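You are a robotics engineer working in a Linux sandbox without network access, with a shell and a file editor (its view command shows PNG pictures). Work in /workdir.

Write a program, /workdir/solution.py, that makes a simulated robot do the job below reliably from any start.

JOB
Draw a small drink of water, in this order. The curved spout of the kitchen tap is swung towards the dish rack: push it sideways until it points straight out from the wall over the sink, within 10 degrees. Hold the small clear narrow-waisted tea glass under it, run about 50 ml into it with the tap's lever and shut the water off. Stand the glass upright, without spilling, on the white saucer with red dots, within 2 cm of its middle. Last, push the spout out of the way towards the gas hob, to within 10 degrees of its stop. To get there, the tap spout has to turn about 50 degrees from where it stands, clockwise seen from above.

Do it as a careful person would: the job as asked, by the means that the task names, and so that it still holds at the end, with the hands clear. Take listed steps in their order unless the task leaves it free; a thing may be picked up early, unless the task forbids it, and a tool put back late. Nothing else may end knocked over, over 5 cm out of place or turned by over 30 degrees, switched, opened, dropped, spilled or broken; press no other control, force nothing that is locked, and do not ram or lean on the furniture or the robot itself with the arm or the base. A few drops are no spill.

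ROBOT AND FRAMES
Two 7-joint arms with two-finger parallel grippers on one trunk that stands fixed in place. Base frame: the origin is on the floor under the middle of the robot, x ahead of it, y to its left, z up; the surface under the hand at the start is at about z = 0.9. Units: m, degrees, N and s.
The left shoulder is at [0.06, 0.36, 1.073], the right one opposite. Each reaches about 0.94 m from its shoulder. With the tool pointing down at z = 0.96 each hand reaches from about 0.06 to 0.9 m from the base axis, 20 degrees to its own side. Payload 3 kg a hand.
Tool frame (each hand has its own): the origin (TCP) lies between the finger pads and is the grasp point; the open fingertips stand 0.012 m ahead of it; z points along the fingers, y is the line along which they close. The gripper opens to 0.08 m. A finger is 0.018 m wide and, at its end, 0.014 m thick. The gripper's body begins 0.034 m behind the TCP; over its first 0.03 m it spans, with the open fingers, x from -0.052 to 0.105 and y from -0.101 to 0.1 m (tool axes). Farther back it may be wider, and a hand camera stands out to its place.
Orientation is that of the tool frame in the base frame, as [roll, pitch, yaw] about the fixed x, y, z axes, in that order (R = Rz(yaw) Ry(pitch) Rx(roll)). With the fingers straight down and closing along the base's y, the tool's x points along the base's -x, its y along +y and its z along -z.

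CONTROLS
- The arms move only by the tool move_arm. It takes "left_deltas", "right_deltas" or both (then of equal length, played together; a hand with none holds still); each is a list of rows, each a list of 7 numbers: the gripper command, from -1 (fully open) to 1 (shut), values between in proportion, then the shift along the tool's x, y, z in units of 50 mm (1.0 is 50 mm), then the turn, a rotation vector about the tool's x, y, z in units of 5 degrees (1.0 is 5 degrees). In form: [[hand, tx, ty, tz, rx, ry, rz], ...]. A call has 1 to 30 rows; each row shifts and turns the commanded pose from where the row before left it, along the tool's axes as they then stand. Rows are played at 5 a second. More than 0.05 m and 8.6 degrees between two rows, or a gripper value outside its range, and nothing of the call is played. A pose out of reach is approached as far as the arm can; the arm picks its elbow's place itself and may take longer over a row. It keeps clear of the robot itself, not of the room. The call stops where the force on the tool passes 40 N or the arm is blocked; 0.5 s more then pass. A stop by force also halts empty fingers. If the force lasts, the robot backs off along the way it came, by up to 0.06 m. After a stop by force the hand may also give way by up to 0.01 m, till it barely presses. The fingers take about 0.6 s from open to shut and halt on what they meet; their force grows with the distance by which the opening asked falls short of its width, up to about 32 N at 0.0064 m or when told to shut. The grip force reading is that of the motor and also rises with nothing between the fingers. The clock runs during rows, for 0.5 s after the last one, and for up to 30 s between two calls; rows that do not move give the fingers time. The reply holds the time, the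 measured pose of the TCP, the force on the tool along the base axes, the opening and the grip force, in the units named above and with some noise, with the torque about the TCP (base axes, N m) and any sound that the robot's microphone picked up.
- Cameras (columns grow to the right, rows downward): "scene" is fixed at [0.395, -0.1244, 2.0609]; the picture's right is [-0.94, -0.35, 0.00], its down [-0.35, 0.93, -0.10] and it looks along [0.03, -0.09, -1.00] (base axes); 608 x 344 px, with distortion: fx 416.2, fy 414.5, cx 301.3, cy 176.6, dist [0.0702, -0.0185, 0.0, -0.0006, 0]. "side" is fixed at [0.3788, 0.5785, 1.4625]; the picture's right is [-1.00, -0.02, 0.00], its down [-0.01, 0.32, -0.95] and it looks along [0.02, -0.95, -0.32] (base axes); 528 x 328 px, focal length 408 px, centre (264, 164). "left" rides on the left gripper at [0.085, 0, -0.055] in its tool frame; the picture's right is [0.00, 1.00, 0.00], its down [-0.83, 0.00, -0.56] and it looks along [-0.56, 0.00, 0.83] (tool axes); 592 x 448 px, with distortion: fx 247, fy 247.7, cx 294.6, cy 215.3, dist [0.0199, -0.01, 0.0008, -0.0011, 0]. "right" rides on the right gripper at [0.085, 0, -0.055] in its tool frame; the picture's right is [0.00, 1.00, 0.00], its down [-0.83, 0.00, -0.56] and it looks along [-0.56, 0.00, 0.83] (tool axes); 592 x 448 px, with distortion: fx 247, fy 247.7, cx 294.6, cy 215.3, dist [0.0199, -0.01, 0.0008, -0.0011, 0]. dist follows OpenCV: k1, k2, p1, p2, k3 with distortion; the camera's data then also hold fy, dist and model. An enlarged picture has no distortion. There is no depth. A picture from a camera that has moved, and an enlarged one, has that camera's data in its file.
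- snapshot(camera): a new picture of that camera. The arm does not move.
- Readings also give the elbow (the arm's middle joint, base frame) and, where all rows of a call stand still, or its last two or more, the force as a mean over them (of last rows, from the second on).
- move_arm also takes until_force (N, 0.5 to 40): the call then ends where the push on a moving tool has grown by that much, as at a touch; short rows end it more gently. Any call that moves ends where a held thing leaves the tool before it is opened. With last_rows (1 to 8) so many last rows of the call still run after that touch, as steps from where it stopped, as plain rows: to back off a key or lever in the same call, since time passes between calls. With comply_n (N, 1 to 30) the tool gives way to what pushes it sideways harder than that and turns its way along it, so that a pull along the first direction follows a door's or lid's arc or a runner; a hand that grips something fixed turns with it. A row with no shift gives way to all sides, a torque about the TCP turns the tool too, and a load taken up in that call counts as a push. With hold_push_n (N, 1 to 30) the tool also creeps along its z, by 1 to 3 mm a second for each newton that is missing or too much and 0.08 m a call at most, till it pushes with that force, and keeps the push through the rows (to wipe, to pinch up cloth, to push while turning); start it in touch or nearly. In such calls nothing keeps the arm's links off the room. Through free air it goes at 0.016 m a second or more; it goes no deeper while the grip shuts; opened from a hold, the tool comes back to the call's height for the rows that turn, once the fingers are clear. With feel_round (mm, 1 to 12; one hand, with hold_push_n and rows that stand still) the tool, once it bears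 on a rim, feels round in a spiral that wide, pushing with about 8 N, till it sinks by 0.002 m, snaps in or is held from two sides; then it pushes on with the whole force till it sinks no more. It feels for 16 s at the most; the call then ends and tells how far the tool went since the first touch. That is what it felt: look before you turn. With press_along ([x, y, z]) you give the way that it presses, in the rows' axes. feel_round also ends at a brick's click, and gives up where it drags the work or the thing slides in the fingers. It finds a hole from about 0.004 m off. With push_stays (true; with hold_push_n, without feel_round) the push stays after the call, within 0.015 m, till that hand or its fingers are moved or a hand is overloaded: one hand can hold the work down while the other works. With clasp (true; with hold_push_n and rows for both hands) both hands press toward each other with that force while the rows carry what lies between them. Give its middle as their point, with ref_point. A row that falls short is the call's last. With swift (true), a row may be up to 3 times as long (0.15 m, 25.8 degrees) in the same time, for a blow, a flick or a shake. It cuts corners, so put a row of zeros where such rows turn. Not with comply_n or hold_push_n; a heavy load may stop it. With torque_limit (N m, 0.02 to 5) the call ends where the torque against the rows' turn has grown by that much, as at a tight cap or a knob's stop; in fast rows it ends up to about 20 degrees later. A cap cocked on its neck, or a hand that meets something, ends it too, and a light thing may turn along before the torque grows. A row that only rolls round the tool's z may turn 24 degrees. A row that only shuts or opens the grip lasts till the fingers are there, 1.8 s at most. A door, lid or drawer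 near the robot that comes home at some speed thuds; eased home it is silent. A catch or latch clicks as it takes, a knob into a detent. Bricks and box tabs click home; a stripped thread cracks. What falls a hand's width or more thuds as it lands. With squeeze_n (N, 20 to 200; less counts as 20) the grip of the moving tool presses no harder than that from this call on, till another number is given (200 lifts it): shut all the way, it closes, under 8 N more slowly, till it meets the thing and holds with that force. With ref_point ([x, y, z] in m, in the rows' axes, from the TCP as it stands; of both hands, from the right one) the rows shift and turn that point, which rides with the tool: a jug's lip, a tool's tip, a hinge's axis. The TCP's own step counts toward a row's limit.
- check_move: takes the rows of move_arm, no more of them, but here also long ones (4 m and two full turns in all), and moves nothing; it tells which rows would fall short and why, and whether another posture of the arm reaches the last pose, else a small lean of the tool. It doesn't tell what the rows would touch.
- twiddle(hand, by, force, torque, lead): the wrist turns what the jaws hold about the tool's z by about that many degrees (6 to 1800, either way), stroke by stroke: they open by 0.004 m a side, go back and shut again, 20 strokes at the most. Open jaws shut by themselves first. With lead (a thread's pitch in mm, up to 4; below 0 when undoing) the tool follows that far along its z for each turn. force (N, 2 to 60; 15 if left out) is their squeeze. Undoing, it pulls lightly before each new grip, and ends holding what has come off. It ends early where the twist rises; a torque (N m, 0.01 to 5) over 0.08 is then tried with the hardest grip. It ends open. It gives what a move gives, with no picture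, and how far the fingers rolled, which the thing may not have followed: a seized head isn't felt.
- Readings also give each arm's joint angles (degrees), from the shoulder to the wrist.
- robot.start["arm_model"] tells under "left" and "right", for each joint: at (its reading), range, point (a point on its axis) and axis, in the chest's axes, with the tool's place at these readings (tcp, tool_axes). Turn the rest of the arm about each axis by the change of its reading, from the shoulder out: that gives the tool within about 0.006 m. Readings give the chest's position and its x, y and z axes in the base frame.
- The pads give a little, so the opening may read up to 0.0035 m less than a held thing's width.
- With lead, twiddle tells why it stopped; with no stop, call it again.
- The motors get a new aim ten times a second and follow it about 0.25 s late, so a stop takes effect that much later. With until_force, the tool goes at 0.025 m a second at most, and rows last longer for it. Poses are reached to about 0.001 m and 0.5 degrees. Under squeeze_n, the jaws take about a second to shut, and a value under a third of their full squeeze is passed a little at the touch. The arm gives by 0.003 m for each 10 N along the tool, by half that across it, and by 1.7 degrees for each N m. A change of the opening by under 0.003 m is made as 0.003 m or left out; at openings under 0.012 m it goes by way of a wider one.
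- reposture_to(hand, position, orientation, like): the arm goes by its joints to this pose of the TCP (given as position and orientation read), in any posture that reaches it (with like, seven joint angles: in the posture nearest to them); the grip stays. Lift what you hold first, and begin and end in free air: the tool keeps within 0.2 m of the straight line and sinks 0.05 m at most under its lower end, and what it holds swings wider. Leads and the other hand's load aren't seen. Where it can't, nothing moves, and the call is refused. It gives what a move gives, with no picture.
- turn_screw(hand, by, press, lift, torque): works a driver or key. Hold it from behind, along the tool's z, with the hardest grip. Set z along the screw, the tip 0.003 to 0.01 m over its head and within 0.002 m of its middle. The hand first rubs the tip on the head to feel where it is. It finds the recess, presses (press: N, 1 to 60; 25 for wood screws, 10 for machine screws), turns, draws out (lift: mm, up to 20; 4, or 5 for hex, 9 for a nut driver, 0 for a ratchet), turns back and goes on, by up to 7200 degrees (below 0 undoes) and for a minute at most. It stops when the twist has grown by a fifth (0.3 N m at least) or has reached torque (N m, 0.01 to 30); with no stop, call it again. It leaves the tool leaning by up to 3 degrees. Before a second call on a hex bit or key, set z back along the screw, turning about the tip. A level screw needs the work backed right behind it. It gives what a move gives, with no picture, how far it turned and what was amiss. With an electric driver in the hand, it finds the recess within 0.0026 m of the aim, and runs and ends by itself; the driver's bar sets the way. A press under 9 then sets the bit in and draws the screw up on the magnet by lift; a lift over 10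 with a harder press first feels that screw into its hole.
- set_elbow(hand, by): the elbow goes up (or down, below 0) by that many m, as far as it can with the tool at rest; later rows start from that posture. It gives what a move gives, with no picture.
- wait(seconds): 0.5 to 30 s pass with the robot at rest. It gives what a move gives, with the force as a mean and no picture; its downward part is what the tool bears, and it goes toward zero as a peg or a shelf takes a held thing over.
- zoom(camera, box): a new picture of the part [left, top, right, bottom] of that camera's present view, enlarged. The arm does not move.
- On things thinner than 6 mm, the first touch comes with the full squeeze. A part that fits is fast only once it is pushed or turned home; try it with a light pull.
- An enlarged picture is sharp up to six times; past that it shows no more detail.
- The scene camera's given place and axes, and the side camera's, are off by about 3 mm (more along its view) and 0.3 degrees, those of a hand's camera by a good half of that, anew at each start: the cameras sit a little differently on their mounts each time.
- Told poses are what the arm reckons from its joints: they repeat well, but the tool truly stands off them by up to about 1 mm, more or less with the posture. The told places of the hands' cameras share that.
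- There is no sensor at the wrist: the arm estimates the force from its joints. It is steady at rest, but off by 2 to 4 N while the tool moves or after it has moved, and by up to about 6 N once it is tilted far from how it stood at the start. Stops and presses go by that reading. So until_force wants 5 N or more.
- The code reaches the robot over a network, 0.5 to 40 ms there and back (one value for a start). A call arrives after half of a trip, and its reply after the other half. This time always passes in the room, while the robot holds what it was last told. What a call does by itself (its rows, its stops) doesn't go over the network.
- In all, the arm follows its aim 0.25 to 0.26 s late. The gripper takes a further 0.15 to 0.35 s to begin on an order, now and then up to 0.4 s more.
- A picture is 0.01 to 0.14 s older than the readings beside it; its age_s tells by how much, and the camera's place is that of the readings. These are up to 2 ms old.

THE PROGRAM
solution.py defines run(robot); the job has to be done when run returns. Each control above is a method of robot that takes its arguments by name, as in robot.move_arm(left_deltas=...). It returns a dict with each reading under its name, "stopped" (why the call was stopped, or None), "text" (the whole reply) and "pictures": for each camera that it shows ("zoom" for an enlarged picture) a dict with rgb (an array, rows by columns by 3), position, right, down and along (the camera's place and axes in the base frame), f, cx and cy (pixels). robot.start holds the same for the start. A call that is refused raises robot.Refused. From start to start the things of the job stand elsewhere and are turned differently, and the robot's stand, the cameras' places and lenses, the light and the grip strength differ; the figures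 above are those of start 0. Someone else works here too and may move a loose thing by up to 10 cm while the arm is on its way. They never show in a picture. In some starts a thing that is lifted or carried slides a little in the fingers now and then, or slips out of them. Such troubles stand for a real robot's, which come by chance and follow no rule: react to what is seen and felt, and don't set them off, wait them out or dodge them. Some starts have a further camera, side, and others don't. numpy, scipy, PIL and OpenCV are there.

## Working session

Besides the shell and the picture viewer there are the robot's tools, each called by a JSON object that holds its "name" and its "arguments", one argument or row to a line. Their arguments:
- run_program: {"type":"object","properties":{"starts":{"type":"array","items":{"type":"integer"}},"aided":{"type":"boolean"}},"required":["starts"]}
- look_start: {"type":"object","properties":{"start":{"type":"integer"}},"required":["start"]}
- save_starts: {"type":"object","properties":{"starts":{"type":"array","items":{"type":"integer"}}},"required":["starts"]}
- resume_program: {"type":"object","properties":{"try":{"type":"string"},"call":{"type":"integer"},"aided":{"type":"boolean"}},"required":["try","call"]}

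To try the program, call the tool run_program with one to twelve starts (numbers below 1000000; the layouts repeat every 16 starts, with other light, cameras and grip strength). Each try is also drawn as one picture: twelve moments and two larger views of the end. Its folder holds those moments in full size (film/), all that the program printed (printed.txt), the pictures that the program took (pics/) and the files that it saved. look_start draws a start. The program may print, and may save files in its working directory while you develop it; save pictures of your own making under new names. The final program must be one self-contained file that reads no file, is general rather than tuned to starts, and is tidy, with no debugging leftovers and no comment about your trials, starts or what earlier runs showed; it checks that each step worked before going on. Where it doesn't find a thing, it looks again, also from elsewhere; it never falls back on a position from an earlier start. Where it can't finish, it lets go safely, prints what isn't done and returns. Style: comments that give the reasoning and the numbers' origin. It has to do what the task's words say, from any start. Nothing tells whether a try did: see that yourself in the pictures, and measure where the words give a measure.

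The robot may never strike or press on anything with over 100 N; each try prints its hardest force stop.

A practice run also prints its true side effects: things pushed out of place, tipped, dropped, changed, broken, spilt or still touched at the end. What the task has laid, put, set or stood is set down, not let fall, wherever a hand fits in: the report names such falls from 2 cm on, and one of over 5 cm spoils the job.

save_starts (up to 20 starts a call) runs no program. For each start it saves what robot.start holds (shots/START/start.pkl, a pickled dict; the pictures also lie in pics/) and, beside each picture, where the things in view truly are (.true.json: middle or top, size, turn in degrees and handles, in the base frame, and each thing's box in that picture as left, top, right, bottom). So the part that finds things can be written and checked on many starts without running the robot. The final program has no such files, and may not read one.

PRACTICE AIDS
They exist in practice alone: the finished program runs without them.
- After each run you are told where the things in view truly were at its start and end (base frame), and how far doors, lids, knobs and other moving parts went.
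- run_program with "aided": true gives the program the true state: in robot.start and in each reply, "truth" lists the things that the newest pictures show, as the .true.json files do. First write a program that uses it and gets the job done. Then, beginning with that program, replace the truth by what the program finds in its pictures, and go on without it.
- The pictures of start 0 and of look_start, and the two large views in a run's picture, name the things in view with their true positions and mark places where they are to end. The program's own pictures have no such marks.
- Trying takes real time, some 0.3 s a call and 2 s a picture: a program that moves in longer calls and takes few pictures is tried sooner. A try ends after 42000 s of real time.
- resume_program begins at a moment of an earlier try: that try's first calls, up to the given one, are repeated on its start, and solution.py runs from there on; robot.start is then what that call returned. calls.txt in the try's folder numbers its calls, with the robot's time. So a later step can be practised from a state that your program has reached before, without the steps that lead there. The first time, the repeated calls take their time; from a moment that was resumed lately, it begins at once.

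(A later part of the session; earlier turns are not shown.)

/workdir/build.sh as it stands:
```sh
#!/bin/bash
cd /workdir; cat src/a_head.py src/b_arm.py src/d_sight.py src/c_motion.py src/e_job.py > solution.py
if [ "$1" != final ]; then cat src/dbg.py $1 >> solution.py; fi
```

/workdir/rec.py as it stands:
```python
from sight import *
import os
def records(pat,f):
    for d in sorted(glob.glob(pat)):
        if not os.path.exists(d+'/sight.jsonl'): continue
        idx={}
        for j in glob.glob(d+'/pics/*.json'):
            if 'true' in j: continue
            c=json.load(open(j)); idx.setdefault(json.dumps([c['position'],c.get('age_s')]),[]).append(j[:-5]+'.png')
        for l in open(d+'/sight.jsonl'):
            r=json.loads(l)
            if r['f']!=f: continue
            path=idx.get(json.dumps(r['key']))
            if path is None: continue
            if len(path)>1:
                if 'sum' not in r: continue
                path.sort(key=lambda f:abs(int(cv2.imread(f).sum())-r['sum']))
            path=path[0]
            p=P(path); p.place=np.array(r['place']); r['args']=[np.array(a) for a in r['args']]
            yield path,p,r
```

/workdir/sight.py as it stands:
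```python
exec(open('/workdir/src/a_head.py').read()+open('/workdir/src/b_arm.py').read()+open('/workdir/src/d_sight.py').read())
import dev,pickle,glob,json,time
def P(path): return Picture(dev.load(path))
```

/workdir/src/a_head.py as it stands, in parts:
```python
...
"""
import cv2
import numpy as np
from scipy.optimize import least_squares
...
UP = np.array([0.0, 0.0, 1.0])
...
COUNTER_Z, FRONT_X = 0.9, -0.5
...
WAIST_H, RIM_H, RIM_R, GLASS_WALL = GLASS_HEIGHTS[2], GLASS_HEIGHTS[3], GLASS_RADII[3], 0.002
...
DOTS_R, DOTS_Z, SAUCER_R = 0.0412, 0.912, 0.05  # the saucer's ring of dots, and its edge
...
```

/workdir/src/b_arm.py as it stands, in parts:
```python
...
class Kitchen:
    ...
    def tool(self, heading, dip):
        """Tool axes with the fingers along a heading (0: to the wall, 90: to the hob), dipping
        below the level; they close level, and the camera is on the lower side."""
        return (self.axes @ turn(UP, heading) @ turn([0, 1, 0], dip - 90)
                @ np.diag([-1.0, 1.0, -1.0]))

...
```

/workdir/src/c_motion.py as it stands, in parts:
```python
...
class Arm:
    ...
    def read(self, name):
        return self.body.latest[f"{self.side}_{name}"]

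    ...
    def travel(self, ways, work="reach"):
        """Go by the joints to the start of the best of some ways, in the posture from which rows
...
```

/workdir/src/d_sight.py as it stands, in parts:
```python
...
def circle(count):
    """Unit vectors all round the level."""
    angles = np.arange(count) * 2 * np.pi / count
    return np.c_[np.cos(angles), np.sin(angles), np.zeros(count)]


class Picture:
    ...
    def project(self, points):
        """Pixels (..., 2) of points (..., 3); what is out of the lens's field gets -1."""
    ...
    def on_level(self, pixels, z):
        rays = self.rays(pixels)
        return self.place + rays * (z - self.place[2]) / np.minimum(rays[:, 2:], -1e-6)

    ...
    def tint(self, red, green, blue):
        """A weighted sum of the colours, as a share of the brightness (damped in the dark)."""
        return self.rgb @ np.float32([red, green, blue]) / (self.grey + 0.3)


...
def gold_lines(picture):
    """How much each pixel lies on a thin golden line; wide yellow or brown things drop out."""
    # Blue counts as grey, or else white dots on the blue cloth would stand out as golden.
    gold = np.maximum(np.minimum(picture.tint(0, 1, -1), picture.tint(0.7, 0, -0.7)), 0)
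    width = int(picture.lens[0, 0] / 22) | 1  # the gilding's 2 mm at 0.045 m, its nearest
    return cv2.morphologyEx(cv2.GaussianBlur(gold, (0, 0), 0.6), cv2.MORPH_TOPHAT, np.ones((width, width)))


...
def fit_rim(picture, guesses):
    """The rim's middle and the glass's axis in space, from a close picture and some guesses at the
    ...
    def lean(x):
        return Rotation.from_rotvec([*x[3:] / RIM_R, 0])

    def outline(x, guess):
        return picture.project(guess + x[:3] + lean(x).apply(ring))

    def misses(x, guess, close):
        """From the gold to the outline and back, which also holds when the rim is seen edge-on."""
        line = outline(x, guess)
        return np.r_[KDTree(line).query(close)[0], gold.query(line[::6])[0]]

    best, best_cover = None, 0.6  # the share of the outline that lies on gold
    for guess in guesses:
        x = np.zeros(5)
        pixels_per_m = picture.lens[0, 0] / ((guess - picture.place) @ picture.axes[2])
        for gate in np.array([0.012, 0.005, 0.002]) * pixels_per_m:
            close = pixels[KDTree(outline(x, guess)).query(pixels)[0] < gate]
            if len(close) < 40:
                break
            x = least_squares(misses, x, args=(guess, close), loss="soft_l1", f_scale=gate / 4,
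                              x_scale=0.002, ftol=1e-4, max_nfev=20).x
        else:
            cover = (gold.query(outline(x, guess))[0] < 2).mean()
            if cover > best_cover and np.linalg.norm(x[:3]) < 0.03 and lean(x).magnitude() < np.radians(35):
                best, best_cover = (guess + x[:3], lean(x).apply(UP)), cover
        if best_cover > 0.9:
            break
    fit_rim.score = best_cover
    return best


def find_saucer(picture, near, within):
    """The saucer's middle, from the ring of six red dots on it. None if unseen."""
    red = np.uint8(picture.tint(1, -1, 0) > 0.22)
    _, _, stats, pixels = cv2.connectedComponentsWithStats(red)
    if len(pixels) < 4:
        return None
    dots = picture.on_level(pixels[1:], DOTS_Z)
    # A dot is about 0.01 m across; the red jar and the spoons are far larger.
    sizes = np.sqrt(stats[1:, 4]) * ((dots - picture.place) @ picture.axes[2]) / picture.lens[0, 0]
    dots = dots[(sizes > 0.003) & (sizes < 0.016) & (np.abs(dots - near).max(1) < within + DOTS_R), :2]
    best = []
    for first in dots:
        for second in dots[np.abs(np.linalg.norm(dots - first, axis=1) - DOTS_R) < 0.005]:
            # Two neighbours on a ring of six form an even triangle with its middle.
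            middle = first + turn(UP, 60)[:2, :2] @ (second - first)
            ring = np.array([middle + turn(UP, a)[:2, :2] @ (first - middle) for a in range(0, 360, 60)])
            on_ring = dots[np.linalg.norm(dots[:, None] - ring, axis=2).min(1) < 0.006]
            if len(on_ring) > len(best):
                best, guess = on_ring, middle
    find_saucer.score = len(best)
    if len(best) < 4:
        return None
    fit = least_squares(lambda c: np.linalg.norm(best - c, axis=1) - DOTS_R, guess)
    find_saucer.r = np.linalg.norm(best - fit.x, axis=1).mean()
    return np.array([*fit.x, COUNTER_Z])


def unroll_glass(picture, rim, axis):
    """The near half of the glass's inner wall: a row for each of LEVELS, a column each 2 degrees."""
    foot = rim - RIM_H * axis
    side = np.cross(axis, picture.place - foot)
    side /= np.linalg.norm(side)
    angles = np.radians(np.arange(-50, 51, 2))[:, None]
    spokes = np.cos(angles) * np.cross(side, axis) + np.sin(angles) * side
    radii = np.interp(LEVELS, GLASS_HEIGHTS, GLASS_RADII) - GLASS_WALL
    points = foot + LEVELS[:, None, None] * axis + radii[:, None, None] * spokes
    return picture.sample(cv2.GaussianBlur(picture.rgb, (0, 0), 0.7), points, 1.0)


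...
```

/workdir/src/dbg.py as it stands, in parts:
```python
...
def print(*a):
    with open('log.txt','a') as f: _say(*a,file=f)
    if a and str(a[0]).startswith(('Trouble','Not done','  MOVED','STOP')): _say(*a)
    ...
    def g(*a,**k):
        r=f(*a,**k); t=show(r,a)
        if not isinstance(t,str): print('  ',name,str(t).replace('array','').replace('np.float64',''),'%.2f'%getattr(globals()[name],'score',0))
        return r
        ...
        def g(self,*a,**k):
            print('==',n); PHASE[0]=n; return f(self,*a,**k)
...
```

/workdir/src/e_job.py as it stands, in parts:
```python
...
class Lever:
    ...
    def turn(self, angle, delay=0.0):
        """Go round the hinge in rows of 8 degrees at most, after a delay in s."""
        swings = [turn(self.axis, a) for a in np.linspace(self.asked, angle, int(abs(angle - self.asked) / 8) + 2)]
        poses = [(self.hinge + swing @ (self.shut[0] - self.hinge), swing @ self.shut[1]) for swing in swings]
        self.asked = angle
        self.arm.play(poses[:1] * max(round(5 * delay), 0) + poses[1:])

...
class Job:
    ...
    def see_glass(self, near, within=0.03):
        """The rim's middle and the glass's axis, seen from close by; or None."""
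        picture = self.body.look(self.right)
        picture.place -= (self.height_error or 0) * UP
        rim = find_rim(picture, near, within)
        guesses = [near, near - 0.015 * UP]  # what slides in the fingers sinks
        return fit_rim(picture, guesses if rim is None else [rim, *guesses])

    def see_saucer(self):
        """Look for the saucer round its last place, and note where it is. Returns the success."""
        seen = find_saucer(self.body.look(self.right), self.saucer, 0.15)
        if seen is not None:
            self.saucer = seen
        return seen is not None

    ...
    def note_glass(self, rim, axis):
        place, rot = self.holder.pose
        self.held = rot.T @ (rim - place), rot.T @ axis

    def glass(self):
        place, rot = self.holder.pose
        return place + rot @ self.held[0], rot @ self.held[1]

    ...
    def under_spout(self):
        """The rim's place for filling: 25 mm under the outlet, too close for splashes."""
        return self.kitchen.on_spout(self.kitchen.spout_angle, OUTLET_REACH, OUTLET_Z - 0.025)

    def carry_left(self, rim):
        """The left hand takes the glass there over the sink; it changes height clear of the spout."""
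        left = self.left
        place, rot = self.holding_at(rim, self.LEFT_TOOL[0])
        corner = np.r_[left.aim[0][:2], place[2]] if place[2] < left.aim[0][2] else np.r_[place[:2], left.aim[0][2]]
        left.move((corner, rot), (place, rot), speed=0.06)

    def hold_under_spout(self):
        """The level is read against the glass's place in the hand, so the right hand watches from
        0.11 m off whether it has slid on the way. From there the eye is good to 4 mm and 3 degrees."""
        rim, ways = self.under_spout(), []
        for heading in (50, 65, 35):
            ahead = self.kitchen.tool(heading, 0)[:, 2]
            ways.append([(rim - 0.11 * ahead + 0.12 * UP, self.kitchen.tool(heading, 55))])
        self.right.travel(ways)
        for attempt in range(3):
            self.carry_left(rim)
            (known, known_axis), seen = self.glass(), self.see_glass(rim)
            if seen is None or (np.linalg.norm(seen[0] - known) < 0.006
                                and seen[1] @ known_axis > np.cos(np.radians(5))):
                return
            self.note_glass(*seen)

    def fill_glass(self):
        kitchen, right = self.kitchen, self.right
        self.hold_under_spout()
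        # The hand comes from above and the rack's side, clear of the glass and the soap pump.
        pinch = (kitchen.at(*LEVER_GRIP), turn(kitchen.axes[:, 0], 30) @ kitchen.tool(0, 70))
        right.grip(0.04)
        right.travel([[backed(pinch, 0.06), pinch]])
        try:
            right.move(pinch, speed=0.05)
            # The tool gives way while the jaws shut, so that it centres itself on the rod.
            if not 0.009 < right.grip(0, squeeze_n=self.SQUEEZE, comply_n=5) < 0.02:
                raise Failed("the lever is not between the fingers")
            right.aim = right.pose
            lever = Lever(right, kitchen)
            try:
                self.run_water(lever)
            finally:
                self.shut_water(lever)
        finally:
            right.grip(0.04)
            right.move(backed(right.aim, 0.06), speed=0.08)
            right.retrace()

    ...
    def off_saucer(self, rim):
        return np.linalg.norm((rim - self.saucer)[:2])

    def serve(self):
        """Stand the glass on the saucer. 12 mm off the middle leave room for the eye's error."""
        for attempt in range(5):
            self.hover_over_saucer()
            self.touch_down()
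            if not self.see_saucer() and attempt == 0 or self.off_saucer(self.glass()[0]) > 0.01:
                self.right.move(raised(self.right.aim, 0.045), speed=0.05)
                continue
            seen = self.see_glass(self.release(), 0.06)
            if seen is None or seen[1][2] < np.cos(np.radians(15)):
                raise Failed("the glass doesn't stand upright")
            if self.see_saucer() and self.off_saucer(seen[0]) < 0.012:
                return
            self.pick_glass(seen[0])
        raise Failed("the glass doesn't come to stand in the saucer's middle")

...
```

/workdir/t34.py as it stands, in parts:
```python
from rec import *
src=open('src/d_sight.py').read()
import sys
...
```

View /workdir/v/a.png

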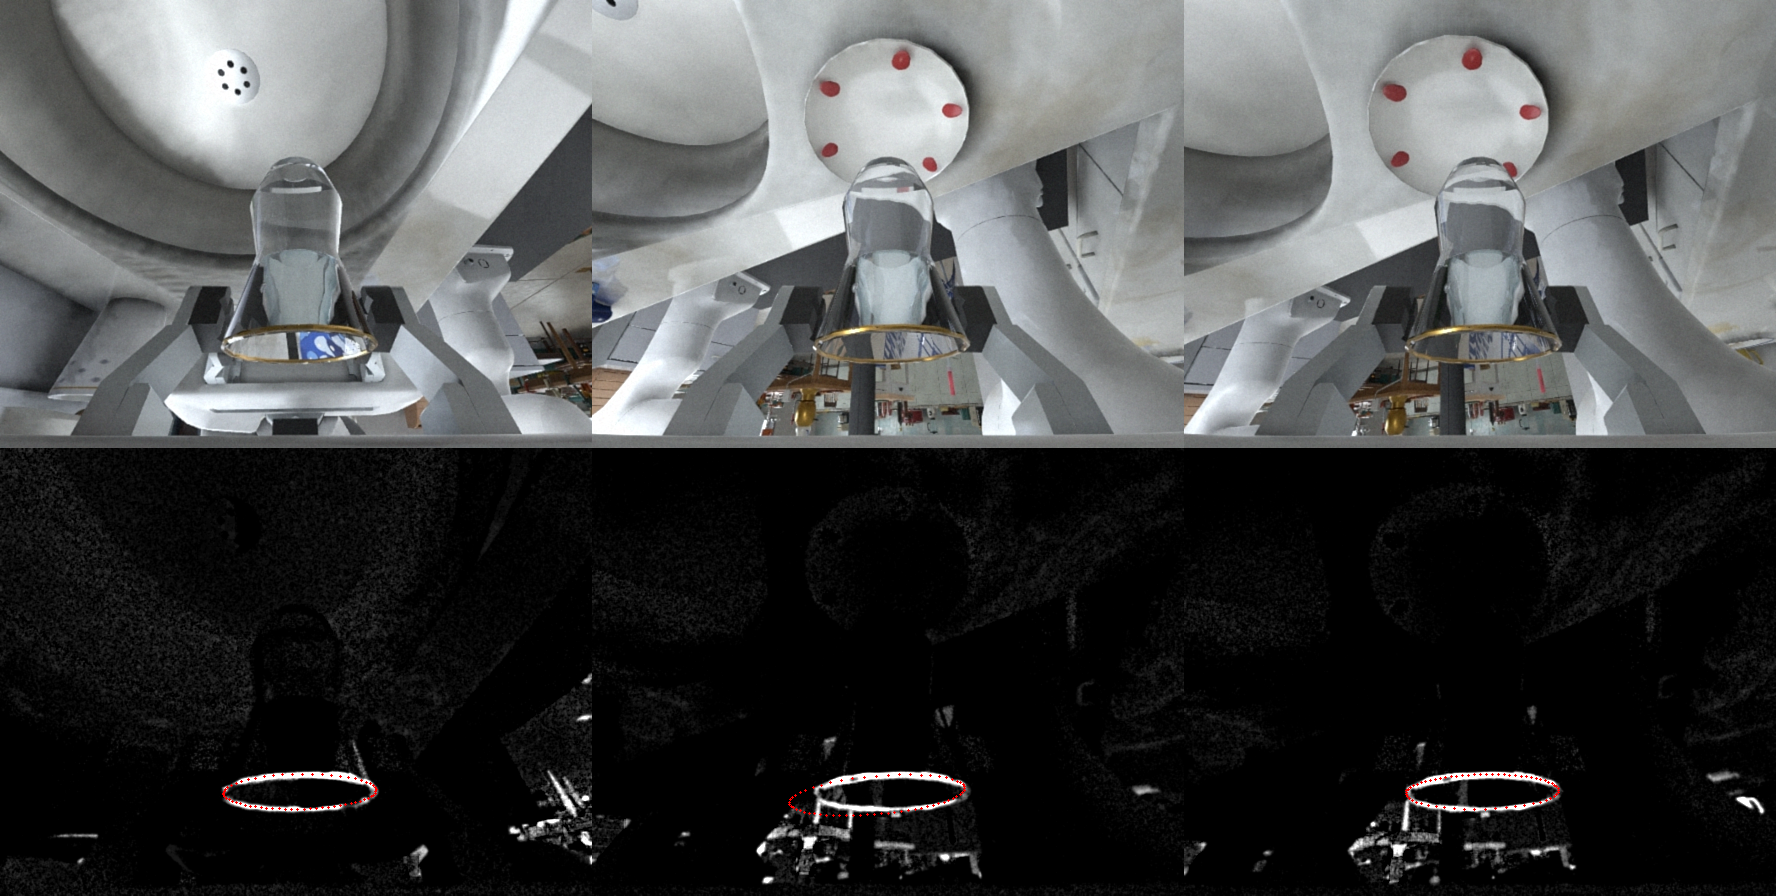

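```bash
cd /workdir && cat t35.py; cat > t58.py <<'EOF'
from rec import *
R=list(records('runs/025_start31','find_saucer'))
ims=[]
for path,p,r in [R[1],R[3],R[4],R[5]]:
    im=cv2.imread(path); g=(np.clip(p.tint(1,-1,0)/0.44,0,1)*255).astype(np.uint8); g=cv2.cvtColor(g,cv2.COLOR_GRAY2BGR)
    ims.append(np.vstack([im[:300,100:500],g[:300,100:500]]))
cv2.imwrite('v/a.png',np.hstack(ims))
EOF
python3 t58.py
```

```text
from rec import *
import sys
rows={}
for path,p,r in records(sys.argv[1],'fit_rim'):
    fit_rim.score=0; x=fit_rim(p,np.atleast_2d(r['args'][0]))
    e=(x[0]-r['glass']['centre']-0.0425*x[1])*1000 if x else None
    rows.setdefault(path.split('/')[1],[]).append((path[-13:-10],fit_rim.score,e,x and np.degrees(np.arccos(x[1][2]))-r['glass']['tilt']))
for k,v in rows.items():
    E=np.array([a[2] for a in v if a[2] is not None]); T=np.array([a[3] for a in v if a[2] is not None])
    print(k,len(v),'min score %.2f'%min(a[1] for a in v),'None:',[(a[0],round(a[1],2)) for a in v if a[2] is None],'max err',np.abs(E).max(0).round(1),'tilt err %.1f'%np.abs(T).max(),[a[0] for a in v if a[2] is not None and abs(a[3])>2])
rows={}
for path,p,r in records(sys.argv[1],'find_rim'):
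    x=find_rim(p,*r['args'])
    rows.setdefault(path.split('/')[1],[]).append('%s%.2f%s'%(path.split('_')[-1][0] if 'left' in path else '',find_rim.score,'!' if x is None else '(%d)'%(1000*np.linalg.norm((x-r['glass']['centre'])[:2])) if np.linalg.norm((x-r['glass']['centre'])[:2])>0.006 else ''))
for k,v in rows.items(): print(k,*v)
```

View /workdir/v/a.png

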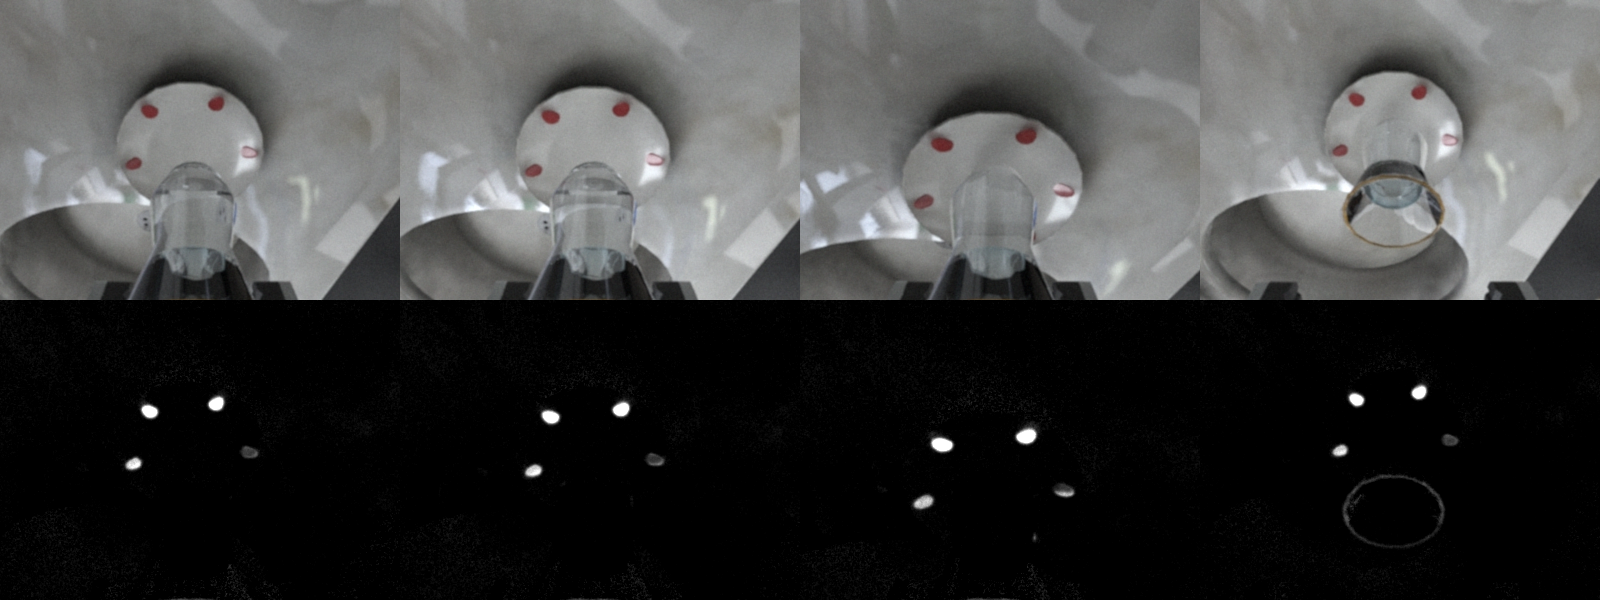

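```bash
cd /workdir && python3 t35.py 'runs/025*' 2>&1 | head -8 | cut -c1-200; cp src/d_sight.py v/d_sight_old.py; python3 - <<'EOF'
s=open('src/d_sight.py').read()
old=s[s.index("    def misses(x, guess, close):"):s.index("def find_saucer")]
new='''    def misses(x, guess, close):
        """From the gold to the outline and back, which also holds when the rim is seen edge-on.
        A flat oval fits as well from below as from above, and only the second can be."""
        line = outline(x, guess)
        under = min((picture.place - guess - x[:3]) @ lean(x).apply(UP), 0)
        return np.r_[KDTree(line).query(close)[0], gold.query(line[::6])[0], 1e6 * under]

    best, best_cover = None, 0.65  # the share of the outline that lies on gold
    # Narrow gates first: a wide one also lets in whatever is golden behind the glass.
    for gates, guess in product(([0.002, 0.002], [0.005, 0.002], [0.012, 0.005, 0.002]), guesses):
        x = np.zeros(5)
        pixels_per_m = picture.lens[0, 0] / ((guess - picture.place) @ picture.axes[2])
        for gate in np.array(gates) * pixels_per_m:
            close = pixels[KDTree(outline(x, guess)).query(pixels)[0] < gate]
            if len(close) < 40:
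                break
            x = least_squares(misses, x, args=(guess, close), loss="soft_l1", f_scale=gate / 4,
                              x_scale=0.002, ftol=1e-4, max_nfev=20).x
        else:
            cover = (gold.query(outline(x, guess))[0] < 2).mean()
            if cover > best_cover and np.linalg.norm(x[:3]) < 0.03 and lean(x).magnitude() < np.radians(35):
                best, best_cover = (guess + x[:3], lean(x).apply(UP)), cover
        if best_cover > 0.9:
            break
    fit_rim.score = best_cover
    return best


'''
s=s.replace(old,new)
old=s[s.index("    best = []\n"):s.index("def unroll_glass")]
new='''    best, best_score = None, 3.2
    for first in dots:
        for second in dots[np.abs(np.linalg.norm(dots - first, axis=1) - DOTS_R) < 0.005]:
            # Two neighbours on a ring of six form an even triangle with its middle.
            middle = first + turn(UP, 60)[:2, :2] @ (second - first)
            ring = np.array([middle + turn(UP, a)[:2, :2] @ (first - middle) for a in range(0, 360, 60)])
            on_ring = dots[np.linalg.norm(dots[:, None] - ring, axis=2).min(1) < 0.006]
            # It takes four dots to find the saucer, but two to confirm it where it was: the glass
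            # hides some and glints wash out others.
            score = len(on_ring) + 1.5 * (np.linalg.norm(middle - near[:2]) < 0.01)
            if score > best_score:
                best, best_score = (middle, on_ring), score
    find_saucer.score = best_score
    if best is None:
        return None
    middle, on_ring = best
    fit = least_squares(lambda c: np.linalg.norm(on_ring - c, axis=1) - DOTS_R, middle)
    return np.array([*fit.x, COUNTER_Z])


'''
s=s.replace(old,new).replace("    if len(pixels) < 4:\n        return None\n    dots","    if len(pixels) < 3:\n        return None\n    dots")
open('src/d_sight.py','w').write(s)
s=open('src/a_head.py').read()
s=s.replace("import cv2\n","from itertools import product\n\nimport cv2\n")
open('src/a_head.py','w').write(s)
s=open('src/e_job.py').read()
s=s.replace("return fit_rim(picture, guesses if rim is None else [rim, *guesses])","return fit_rim(picture, guesses if rim is None else [rim, *guesses])")
open('src/e_job.py','w').write(s)
EOF
time python3 t35.py 'runs/02[235]*' 2>&1 | grep score | cut -c1-200
```

```text
025_start28 14 min score 0.84 None: [] max err [3.2 3.6 2.3] tilt err 1.1 []
025_start29 15 min score 0.85 None: [] max err [4.2 2.7 2.8] tilt err 1.8 []
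025_start30 15 min score 0.78 None: [] max err [3.3 3.3 2. ] tilt err 2.3 ['067']
025_start31 53 min score 0.79 None: [] max err [1.9 4.3 3.3] tilt err 3.0 ['067']
025_start32 17 min score 0.63 None: [] max err [17.5 10.5  7.4] tilt err 23.7 ['135', '138', '141', '144']
025_start33 15 min score 0.76 None: [] max err [2.3 2.5 3.4] tilt err 1.0 []
025_start34 14 min score 0.80 None: [] max err [2.  3.3 1.7] tilt err 2.2 ['064']
025_start35 17 min score 0.60 None: [('035', 0.6)] max err [4.  3.  1.2] tilt err 1.1 []
022_start10 7 min score 0.88 None: [] max err [2.4 2.4 1.1] tilt err 1.1 []
022_start11 13 min score 0.97 None: [] max err [1.  1.9 1. ] tilt err 0.8 []
022_start16 14 min score 0.94 None: [] max err [2.2 2.2 0.7] tilt err 0.9 []
022_start17 13 min score 0.95 None: [] max err [4.1 4.8 3.8] tilt err 0.8 []
022_start18 14 min score 0.65 None: [('034', 0.65)] max err [16.2  1.7 13.1] tilt err 14.8 ['051']
022_start19 13 min score 0.93 None: [] max err [1.9 3.7 3.1] tilt err 1.2 []
022_start20 14 min score 0.93 None: [] max err [2.5 1.7 2.4] tilt err 1.2 []
022_start21 15 min score 0.90 None: [] max err [3.5 3.4 2.6] tilt err 0.8 []
023_start10 15 min score 0.81 None: [] max err [ 2.1  3.3 19.7] tilt err 28.2 ['065']
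023_start22 15 min score 0.69 None: [] max err [2.6 9.5 1.2] tilt err 4.6 ['069', '142']
023_start23 15 min score 0.79 None: [] max err [ 1.6  1.6 21.9] tilt err 27.5 ['066']
023_start24 15 min score 0.81 None: [] max err [1.9 2.7 1.4] tilt err 2.6 ['064']
023_start25 15 min score 0.74 None: [] max err [2.5 3.3 2.3] tilt err 1.9 []
023_start26 14 min score 0.93 None: [] max err [2.2 2.8 1.1] tilt err 1.7 []
023_start27 15 min score 0.84 None: [] max err [5.6 2.1 3.3] tilt err 0.8 []
025_start28 14 min score 0.84 None: [] max err [3.2 3.6 2.3] tilt err 1.1 []
025_start29 15 min score 0.85 None: [] max err [4.2 2.7 3.1] tilt err 1.8 []
025_start30 15 min score 0.78 None: [] max err [4.2 2.6 2. ] tilt err 2.5 ['067']
025_start31 53 min score 0.79 None: [] max err [2.2 4.3 2.7] tilt err 3.2 ['067']
025_start32 17 min score 0.81 None: [] max err [ 4.4  3.  23.6] tilt err 27.9 ['063']
025_start33 15 min score 0.76 None: [] max err [2.3 1.6 3.4] tilt err 1.5 []
025_start34 14 min score 0.80 None: [] max err [1.9 3.3 1.5] tilt err 2.1 ['064']
025_start35 17 min score 0.65 None: [('035', 0.65)] max err [4.  2.8 1.1] tilt err 1.1 []
real	0m52.924s
user	0m51.060s
sys	0m0.939s
```

```bash
cd /workdir && cat > t57.py <<'EOF'
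from rec import *
import sys
ims=[]
for a in sys.argv[1:]:
  run,idx=a.split(':')
  for path,p,r in records('runs/'+run,'fit_rim'):
    if '/'+idx+'_' not in path: continue
    im=cv2.imread(path); g=(np.clip(gold_lines(p)/0.15,0,1)*255).astype(np.uint8); g=cv2.cvtColor(g,cv2.COLOR_GRAY2BGR)
    G=np.atleast_2d(r['args'][0]); f=fit_rim(p,list(G)); c=p.project(G[0]).astype(int)
    if f:
        rot=Rotation.align_vectors([f[1]],[UP])[0]
        for u in p.project(f[0]+rot.apply(RIM_R*circle(40))): cv2.circle(g,tuple(int(x) for x in u),1,(0,0,255),-1)
    x,y=np.clip(c[0]-100,0,392),np.clip(c[1]-80,0,288)
    ims.append(cv2.resize(np.vstack([im[y:y+160,x:x+200],g[y:y+160,x:x+200]]),None,fx=1.6,fy=1.6)); print(path,G.round(3).tolist(),f and (f[0].round(3),f[1].round(2)),round(fit_rim.score,2),r['glass']['centre'],r['glass']['tilt'])
cv2.imwrite('v/a.png',np.hstack(ims))
EOF
python3 t57.py 023_start10:065 023_start23:066 025_start32:063 023_start22:069 022_start18:051 023_start22:142
```

```text
runs/023_start10/pics/065_right.png [[0.567, -0.153, 1.022], [0.566, -0.152, 1.022], [0.566, -0.152, 1.007]] (array([ 0.579, -0.136,  0.998]), array([0.32, 0.34, 0.88])) 0.8 [0.567, -0.154, 0.98] 0
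runs/023_start23/pics/066_right.png [[0.563, -0.151, 1.022], [0.565, -0.15, 1.022], [0.565, -0.15, 1.007]] (array([ 0.577, -0.134,  0.996]), array([0.29, 0.38, 0.88])) 0.78 [0.566, -0.15, 0.981] 1
runs/025_start32/pics/063_right.png [[0.514, -0.103, 1.022], [0.516, -0.102, 1.022], [0.516, -0.102, 1.007]] (array([ 0.532, -0.081,  0.994]), array([0.28, 0.4 , 0.88])) 0.81 [0.516, -0.101, 0.98] 1
runs/023_start22/pics/069_right.png [[0.568, -0.102, 1.022], [0.568, -0.102, 1.022], [0.568, -0.102, 1.007]] (array([ 0.565, -0.106,  1.023]), array([0.01, 0.1 , 1.  ])) 0.69 [0.567, -0.101, 0.98] 1
runs/022_start18/pics/051_right.png [[0.439, -0.537, 0.986], [0.438, -0.537, 0.986], [0.438, -0.537, 0.971]] (array([ 0.465, -0.536,  0.971]), array([ 0.26, -0.  ,  0.97])) 0.93 [0.438, -0.538, 0.943] 0
runs/023_start22/pics/142_right.png [[0.465, -0.361, 0.991], [0.465, -0.362, 0.991], [0.465, -0.362, 0.976]] (array([ 0.465, -0.36 ,  0.989]), array([-0.02, -0.03,  1.  ])) 1.0 [0.465, -0.36, 0.948] 0
```

View /workdir/v/a.png

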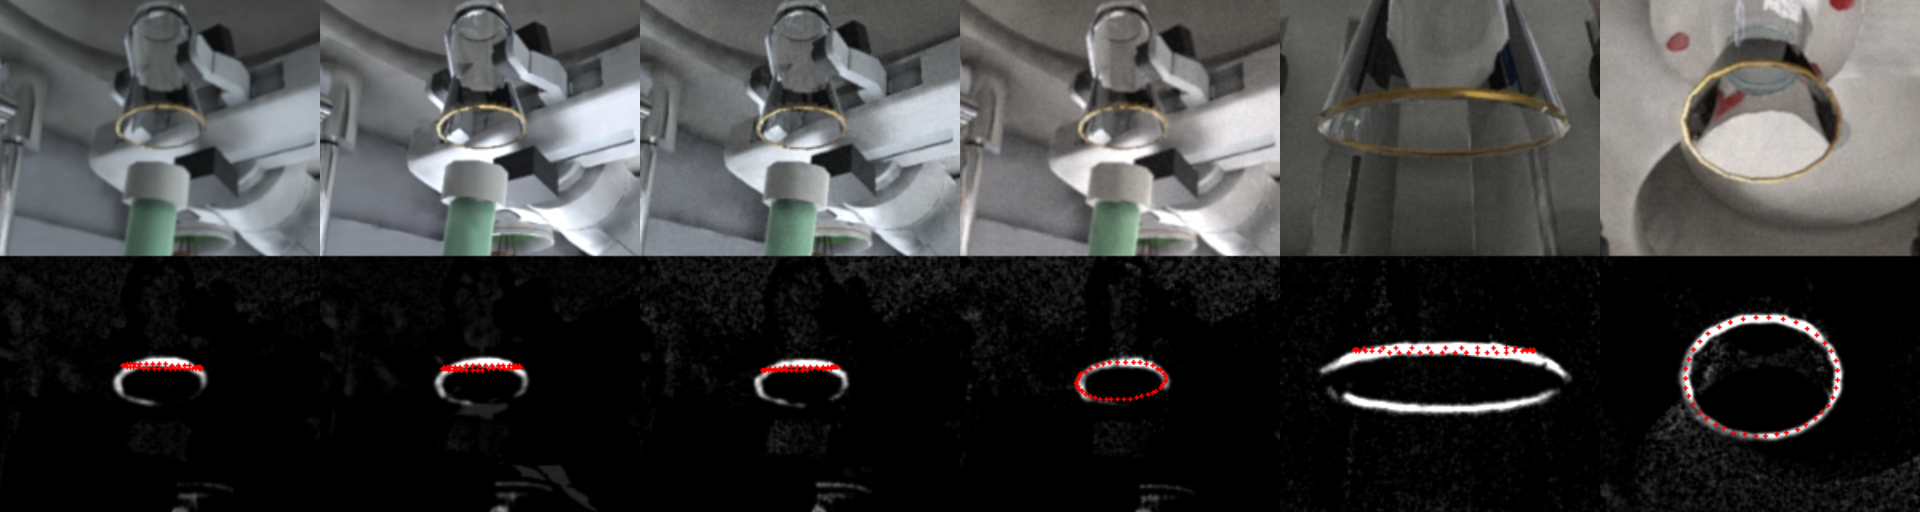

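```bash
cd /workdir && python3 - <<'EOF'
s=open('src/d_sight.py').read()
s=s.replace('''    best, best_cover = None, 0.65  # the share of the outline that lies on gold
    # Narrow gates first: a wide one also lets in whatever is golden behind the glass.
    for gates, guess in product(([0.002, 0.002], [0.005, 0.002], [0.012, 0.005, 0.002]), guesses):
''','''    best, best_score = None, 0
    # A wide gate finds a rim that has slid, a narrow one keeps out what is golden behind it.
    for gates, guess in product(([0.003, 0.002], [0.012, 0.005, 0.002]), guesses):
''')
old=s[s.index("            cover = (gold.query(outline"):s.index("def find_saucer")]
new='''            # Most of the outline has to lie on gold, and it is to explain as much gold as it can.
            line = outline(x, guess)
            cover = (gold.query(line)[0] < 2).mean()
            score = cover * (KDTree(line).query(close)[0] < gate / 2 + 1).sum()
            if (cover > 0.65 and score > best_score and np.linalg.norm(x[:3]) < 0.03
                    and lean(x).magnitude() < np.radians(35)):
                best, best_score = (guess + x[:3], lean(x).apply(UP)), score
                fit_rim.score = cover
    return best


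'''
s=s.replace(old,new)
open('src/d_sight.py','w').write(s)
EOF
cat > t35b.py <<'EOF'
from rec import *
import sys
n=0;bad=[];C=[];t0=time.time()
for pat in sys.argv[1:]:
  for path,p,r in records(pat,'fit_rim'):
    fit_rim.score=0; x=fit_rim(p,np.atleast_2d(r['args'][0])); n+=1
    if x is None: bad.append((path[5:],None)); continue
    e=(x[0]-r['glass']['centre']-0.0425*x[1])*1000; t=np.degrees(np.arccos(x[1][2]))-r['glass']['tilt']; C.append(fit_rim.score)
    if np.abs(e).max()>5 or abs(t)>2.5: bad.append((path[5:],e.round(1).tolist(),round(t,1),round(fit_rim.score,2)))
print(n,(time.time()-t0)/n,np.percentile(C,[0,1,5,25,50]).round(2)); print(*bad,sep='\n')
EOF
(OMP_NUM_THREADS=1 python3 t35b.py 'runs/02[012]*' > v/m1.txt & OMP_NUM_THREADS=1 python3 t35b.py 'runs/02[35]*' > v/m2.txt; wait); cat v/m1.txt v/m2.txt
```

```text
163 0.29402442358754166 [0.84 0.84 0.88 0.97 0.99]
('021_start13/pics/031_right.png', [5.4, 2.5, -2.8], np.float64(1.5), np.float64(1.0))
('022_start18/pics/034_right.png', None)
264 0.38112286546013574 [0.69 0.74 0.84 0.97 0.99]
('023_start10/pics/065_right.png', [0.4, -1.4, -0.5], np.float64(3.1), np.float64(0.74))
('023_start22/pics/069_right.png', [-3.9, -10.6, 1.7], np.float64(4.8), np.float64(0.69))
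('023_start24/pics/064_right.png', [-0.3, -2.6, 0.6], np.float64(2.6), np.float64(0.81))
('025_start31/pics/067_right.png', [0.9, -3.7, 3.3], np.float64(3.0), np.float64(0.79))
('025_start35/pics/035_right.png', None)
```

```bash
cd /workdir && cat > t59.py <<'EOF'
from rec import *
import sys
np.set_printoptions(precision=1,suppress=True,linewidth=200)
rows={}
for path,p,r in records('runs/02[235]*','find_saucer'):
    x=find_saucer(p,*r['args']); c=np.array(r['saucer']['centre'])
    d=c[:2]-p.place[:2]; h=p.place[2]-0.912
    a=np.radians(r['saucer'].get('turn',r['saucer'].get('turned',0)) if not isinstance(r['saucer'].get('turn'),list) else 0)
    if x is None: rows.setdefault(path.split('/')[1],[]).append('None'); continue
    e=(x-c)[:2]*1000; u=d/np.linalg.norm(d)
    rows.setdefault(path.split('/')[1],[]).append('%.0f|%.1f:%+.0f,%+.0f'%(find_saucer.score//1,np.linalg.norm(d)/h,e@u,u[0]*e[1]-u[1]*e[0]))
for k,v in rows.items(): print(k,*v[:7])
print(r['saucer'])
EOF
python3 t59.py
```

```text
022_start11 6|0.7:+1,+3 6|0.6:+2,+1 6|0.6:+2,+1 6|0.8:+1,+1
022_start16 6|0.7:+2,-0 6|0.7:-5,-4 6|0.7:-5,-4 6|1.0:-5,-3 6|0.6:-5,-4
022_start17 6|0.5:-2,+3 6|0.6:+3,-0 6|0.8:+2,-1 6|0.5:+3,-1
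022_start18 6|0.8:-0,+1 5|0.7:-3,-3 5|1.0:-3,-3 6|0.6:-2,-2
022_start19 5|0.6:+0,-1 6|0.6:+0,-1 5|0.8:+0,-1 6|0.5:+0,-1
022_start20 6|0.5:+3,+0 6|0.7:-3,-2 6|0.7:-3,-2 6|1.0:-3,-2 6|0.6:-3,-2
022_start21 6|0.3:-1,+2 6|0.6:+1,-4 6|0.9:+0,-4 6|0.6:+1,-4
023_start10 6|0.9:-0,+3 5|0.7:-2,+3 5|0.7:-2,+3 5|1.0:-2,+3 5|0.6:-2,+3
023_start22 6|0.9:-2,+2 5|0.6:-3,+1 6|0.8:-2,+2 6|0.5:-2,+2
023_start23 6|0.7:-5,+7 6|0.6:-1,+2 5|0.7:-1,+2 5|1.0:-1,+2 5|0.6:-1,+2
023_start24 6|0.7:-0,-3 5|0.6:-3,+2 5|0.7:-4,+2 5|0.9:-4,+2 5|0.6:-3,+2
023_start25 6|0.5:-2,-2 6|0.6:-4,+1 5|0.7:-3,-1 6|0.9:-3,-1 6|0.6:-3,-1
023_start26 6|0.9:-0,+4 6|0.6:-2,+4 6|0.9:-1,+3 6|0.6:-2,+3
023_start27 6|0.7:-1,+1 6|0.6:+2,+0 6|0.8:+1,-0 6|0.5:+2,-0
025_start28 6|0.6:+2,-1 6|0.6:-1,-3 6|0.8:-1,-3 6|0.5:-0,-3
025_start29 6|0.6:-3,+0 6|0.6:-2,+3 5|0.6:-2,+2 6|0.8:-2,+2 5|0.5:-2,+2
025_start30 5|0.8:+0,-5 6|0.6:-2,-5 5|0.6:+0,-5 6|0.8:+1,-5 6|0.5:+1,-5
025_start31 6|0.8:-2,-4 4|0.6:-3,-3 6|1.1:-4,-2 4|0.7:-3,-3 5|0.9:-3,-2 4|0.6:-3,-3 4|0.6:-3,-3
025_start32 6|0.6:+2,+1 6|0.7:-5,-1 6|0.7:-5,-1 6|1.1:-7,-1 6|1.1:-7,-1 6|1.9:-9,-1
025_start33 6|0.6:-4,+2 6|0.6:-0,+1 4|0.7:-1,+2 5|0.9:-1,+3 6|0.6:-0,+2
025_start34 6|0.7:+3,+1 6|0.7:-2,-3 6|1.0:-1,-2 6|0.6:-2,-3
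025_start35 6|0.6:-2,+1 6|0.6:-2,-1 6|0.7:-3,-1 7|0.9:-3,-1 6|0.6:-2,-1
{'name': 'tea saucer', 'centre': [0.463, -0.586, 0.908], 'size': [0.099, 0.101, 0.016], 'yaw': 159.0, 'tilt': 0, 'foot_top_z': [0.9, 0.916]}
```

```bash
cd /workdir && cat > t60.py <<'EOF'
from rec import *
img=np.full((700,700,3),255,np.uint8); E=[]
for path,p,r in records('runs/02[1235]*','find_saucer'):
    x=find_saucer(p,*r['args']); c=np.array(r['saucer']['centre'])
    if x is None or '_start32' in path: continue
    R=turn(UP,-r['saucer']['yaw'])[:2,:2]; E.append(R@(x-c)[:2]*1000)
    red=np.uint8(p.tint(1,-1,0)>0.22); _,_,st,px=cv2.connectedComponentsWithStats(red)
    d=p.on_level(px[1:],DOTS_Z)[st[1:,4]>8]
    for q in d:
        u=R@(q-c)[:2]*6000+350
        if np.abs(u-350).max()<340: cv2.circle(img,(int(u[0]),int(u[1])),1,(0,0,200),-1)
cv2.circle(img,(350,350),300,(0,0,0)); cv2.circle(img,(350,350),int(DOTS_R*6000),(180,180,180)); cv2.imwrite('v/a.png',img)
E=np.array(E); print(E.mean(0),E.std(0),np.abs(E-E.mean(0)).max(0))
EOF
python3 t60.py
```

```text
[-2.8604  0.1425] [1.6731 1.4163] [5.4424 3.8571]
```

View /workdir/v/a.png

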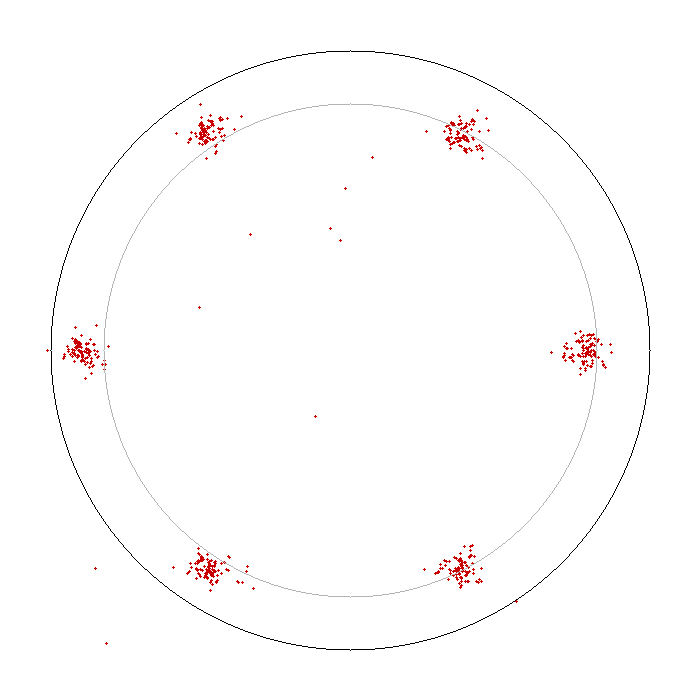

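```bash
cd /workdir && python3 - <<'EOF'
s=open('src/e_job.py').read()
old=s[s.index("    def hold_under_spout"):s.index("    def fill_glass")]
new='''    def hold_under_spout(self):
        """The level is read against the glass's place in the hand, so the right hand watches from
        0.11 m off whether it has slid on the way. From there the eye is good to 4 mm in height and
        across its view, to 11 mm along it, and to 5 degrees."""
        rim, ways = self.under_spout(), []
        for heading in (50, 65, 35):
            ahead = self.kitchen.tool(heading, 0)[:, 2]
            ways.append([(rim - 0.11 * ahead + 0.12 * UP, self.kitchen.tool(heading, 55))])
        self.right.travel(ways)
        for attempt in range(3):
            self.carry_left(rim)
            (known, known_axis), seen = self.glass(), self.see_glass(rim)
            if seen is None or (abs(seen[0][2] - known[2]) < 0.005 and np.linalg.norm(seen[0] - known) < 0.014
                                and seen[1] @ known_axis > np.cos(np.radians(6.5))):
                return
            self.note_glass(*seen)

'''
s=s.replace(old,new)
s=s.replace('''            if self.see_saucer() and self.off_saucer(seen[0]) < 0.012:
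''','''            if (self.see_saucer() or attempt > 0) and self.off_saucer(seen[0]) < 0.012:
''')
open('src/e_job.py','w').write(s)
EOF
for d in runs/025* runs/023*; do echo -n "${d:5} "; grep 'rising_level' $d/log.txt | sed 's/.*rising_level (//; s/)//' | awk -F', ' '{printf "%s ", ($3=="None"?"-":int($3))} END{print ""}'; done
```

```text
025_start28 5 10 16 21 24 28 31 35 38 40 43 - 
025_start29 6 11 17 19 24 28 33 37 41 46 - 
025_start30 5 9 15 19 23 25 30 34 38 41 45 - 
025_start31 3 7 12 17 19 23 25 30 33 36 39 43 47 - 
025_start32 6 10 17 22 26 30 35 39 43 - 
025_start33 6 11 18 22 26 30 34 38 41 - 
025_start34 37 15 21 26 31 35 40 44 - 
025_start35 7 14 20 25 30 35 39 - 
023_start10 3 9 14 18 21 25 29 33 36 39 42 - 
023_start22 17 24 30 33 38 43 - 
023_start23 5 10 18 22 26 31 34 38 41 - 
023_start24 6 11 18 22 25 30 33 38 41 - 
023_start25 5 10 17 21 24 28 32 35 39 41 - 
023_start26 19 10 17 21 24 28 33 35 38 41 45 - 
023_start27 5 10 18 23 26 33 36 40 - 
023_start28 
```

```bash
cd /workdir && cat x_pour.py; cat t37.py; awk '/== fill_glass/{f=1} /== pass_to_right/{f=0} f' runs/025_start30/log.txt | cut -c1-170
```

```text
def run(robot):
    job = Job(robot)
    job.find_kitchen(); job.park_left(); job.swing_spout(0); job.pick_glass(); job.pass_to_left(); job.fill_glass()
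    k,left,right=job.kitchen,job.left,job.right
    right.travel([[(k.at(-0.45,-0.4,1.19),k.tool(0,90))]])
    rot=left.aim[1]
    left.move((k.at(-0.29,-0.02,left.aim[0][2]),rot),(k.at(-0.29,-0.02,1.08),rot),(k.at(-0.45,0.14,1.10),rot),speed=0.08)
    left.glide((left.aim[0],rot@turn([0,0,1],-70)),(left.aim[0],rot@turn([0,0,1],-140)),spin=20)
    job.body.call('wait',seconds=4); job.body.look(left)
from rec import *
import sys
v=list(records(sys.argv[1],'unroll_glass')); out=[]
for i in map(int,sys.argv[2:]):
    path,p,r=v[i]
    a=np.uint8(np.clip(p.rgb*130,0,255))[...,::-1].copy()
    for h in (0,0.05,0.0625): 
        for u in p.project(r['args'][0]+(h-RIM_H)*UP+np.interp(h,GLASS_HEIGHTS,GLASS_RADII)*circle(30)): cv2.circle(a,tuple(np.int32(u+.5).tolist()),0,(255,0,0))
    a=cv2.resize(a[130:430,195:395],None,fx=1.25,fy=1.25); cv2.putText(a,'%.1f %s'%(r['t'],r['lever']),(3,14),0,0.5,(0,255,255)); out.append(a)
n=len(out)//2
cv2.imwrite('v/m.png',np.vstack([np.hstack(out[:n]),np.hstack(out[n:])]))
== fill_glass
#51 77.1 repo r [0.5991, -0.1905, 1.142] F [-0.6, -0.7, 1.2] w 0.0799 0.2 q [-48, -22, 56, 128, 57, 48, -72] dq 2.5 ([0.547, -0.154, 0.992], 1)  
#52 77.9 move r [0.599, -0.1904, 1.1421] F [-0.4, -1.1, 0.9] w 0.0799 0.0 q [-48, -22, 56, 128, 56, 48, -72]  ([0.547, -0.154, 0.992], 1)  
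#53 82.2 move l [0.6685, -0.1076, 0.985] F [-2.1, 2.4, -0.1] w 0.0373 31.3 q [20, 42, 7, 88, 92, 66, -129]  ([0.669, -0.109, 0.98], 1)  
   fit_rim ((([ 0.6713, -0.11  ,  1.0243]), 'err', ([ 2.3, -1. ,  1.8])), 'tilt 3.3', 1) 0.78
#55 83.9 move r [0.599, -0.1904, 1.1421] F [-0.4, -1.3, 0.7] w 0.0399 0.1 q [-48, -22, 56, 128, 56, 48, -72]  ([0.669, -0.109, 0.98], 1)  
#56 85.7 repo r [0.6191, -0.3237, 1.0685] F [0.3, 0.3, -0.5] w 0.0399 0.1 q [-43, -5, 40, 128, 46, 47, -48] dq 3.6 ([0.669, -0.109, 0.98], 1)  
#57 87.5 repo r [0.7471, -0.2035, 1.0207] F [-2.3, -0.8, 1.2] w 0.0399 0.1 q [-17, 23, 30, 108, 27, 29, -7] dq 0.9 ([0.669, -0.109, 0.98], 1)  
#58 88.2 move r [0.7469, -0.2051, 1.0208] F [-2.0, -0.2, 1.3] w 0.0399 0.0 q [-18, 23, 31, 108, 28, 29, -8]  ([0.669, -0.109, 0.98], 1)  
#59 90.7 move r [0.7672, -0.1759, 0.9718] F [-2.6, -1.3, 0.6] w 0.0399 0.2 q [-13, 31, 29, 103, 25, 24, -6]  ([0.669, -0.109, 0.98], 1)  
#60 92.3 move r [0.7674, -0.1739, 0.973] F [-0.6, 0.1, 0.8] w 0.0139 31.2 q [-13, 31, 29, 103, 25, 24, -6]  ([0.669, -0.109, 0.98], 1)  
#61 93.0 move r [0.7684, -0.174, 0.9781] F [0.3, 0.8, -0.9] w 0.0139 31.3 q [-11, 32, 26, 100, 23, 31, -2]  ([0.669, -0.109, 0.98], 1)  
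   rising_level (94.0, 0.016, 5.1, 4.1) 0.00
   rising_level (95.1, 0.02, 9.7, 4.1) 0.00
   rising_level (96.1, 0.025, 15.8, 4.1) 0.00
   rising_level (97.2, 0.028, 19.3, 4.1) 0.00
   rising_level (98.2, 0.0315, 23.2, 4.1) 0.00
   rising_level (99.3, 0.034, 25.8, 4.1) 0.00
   rising_level (100.3, 0.0385, 30.2, 4.1) 0.00
   rising_level (101.4, 0.043, 34.3, 4.1) 0.00
   rising_level (102.4, 0.048, 38.3, 4.1) 0.00
   rising_level (103.5, 0.0515, 41.0, 4.1) 0.00
   rising_level (104.5, 0.0565, 45.2, 4.1) 0.00
#85 105.8 move r [0.767, -0.174, 0.9729] F [-0.4, 4.7, 5.3] w 0.0139 31.0 q [-13, 31, 29, 104, 25, 23, -7]  ([0.669, -0.109, 0.98], 1)  
== shut_water
#86 106.6 move r [0.767, -0.174, 0.9729] F [-0.4, 4.2, 6.2] w 0.0139 30.8 q [-13, 31, 29, 104, 25, 23, -7]  ([0.669, -0.109, 0.98], 1)  
   rising_level (109.1, None, None, -0.0) 0.00
#91 110.9 move r [0.767, -0.174, 0.9728] F [-1.9, 0.3, 2.2] w 0.0396 0.1 q [-13, 31, 29, 104, 25, 23, -7]  ([0.669, -0.109, 0.98], 1)  
#92 112.6 move r [0.7456, -0.2044, 1.019] F [-1.3, 1.2, 0.3] w 0.0396 0.0 q [-18, 23, 31, 109, 29, 27, -9]  ([0.669, -0.109, 0.98], 1)  
#93 113.4 repo r [0.7468, -0.2034, 1.0208] F [-0.5, -0.7, -0.6] w 0.0396 0.1 q [-17, 23, 30, 108, 28, 29, -7] dq 0.7 ([0.669, -0.109, 0.98], 1)  
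#94 115.1 repo r [0.6195, -0.3238, 1.068] F [-0.2, 0.8, 0.4] w 0.0396 0.1 q [-44, -5, 41, 128, 46, 47, -48] dq 2.3 ([0.669, -0.109, 0.98], 1)  
#95 116.3 repo r [0.5983, -0.1893, 1.1418] F [-0.2, -1.6, -0.2] w 0.0396 0.1 q [-44, -20, 54, 128, 54, 47, -71] dq 4.0 ([0.669, -0.108, 0.98], 1)  
```

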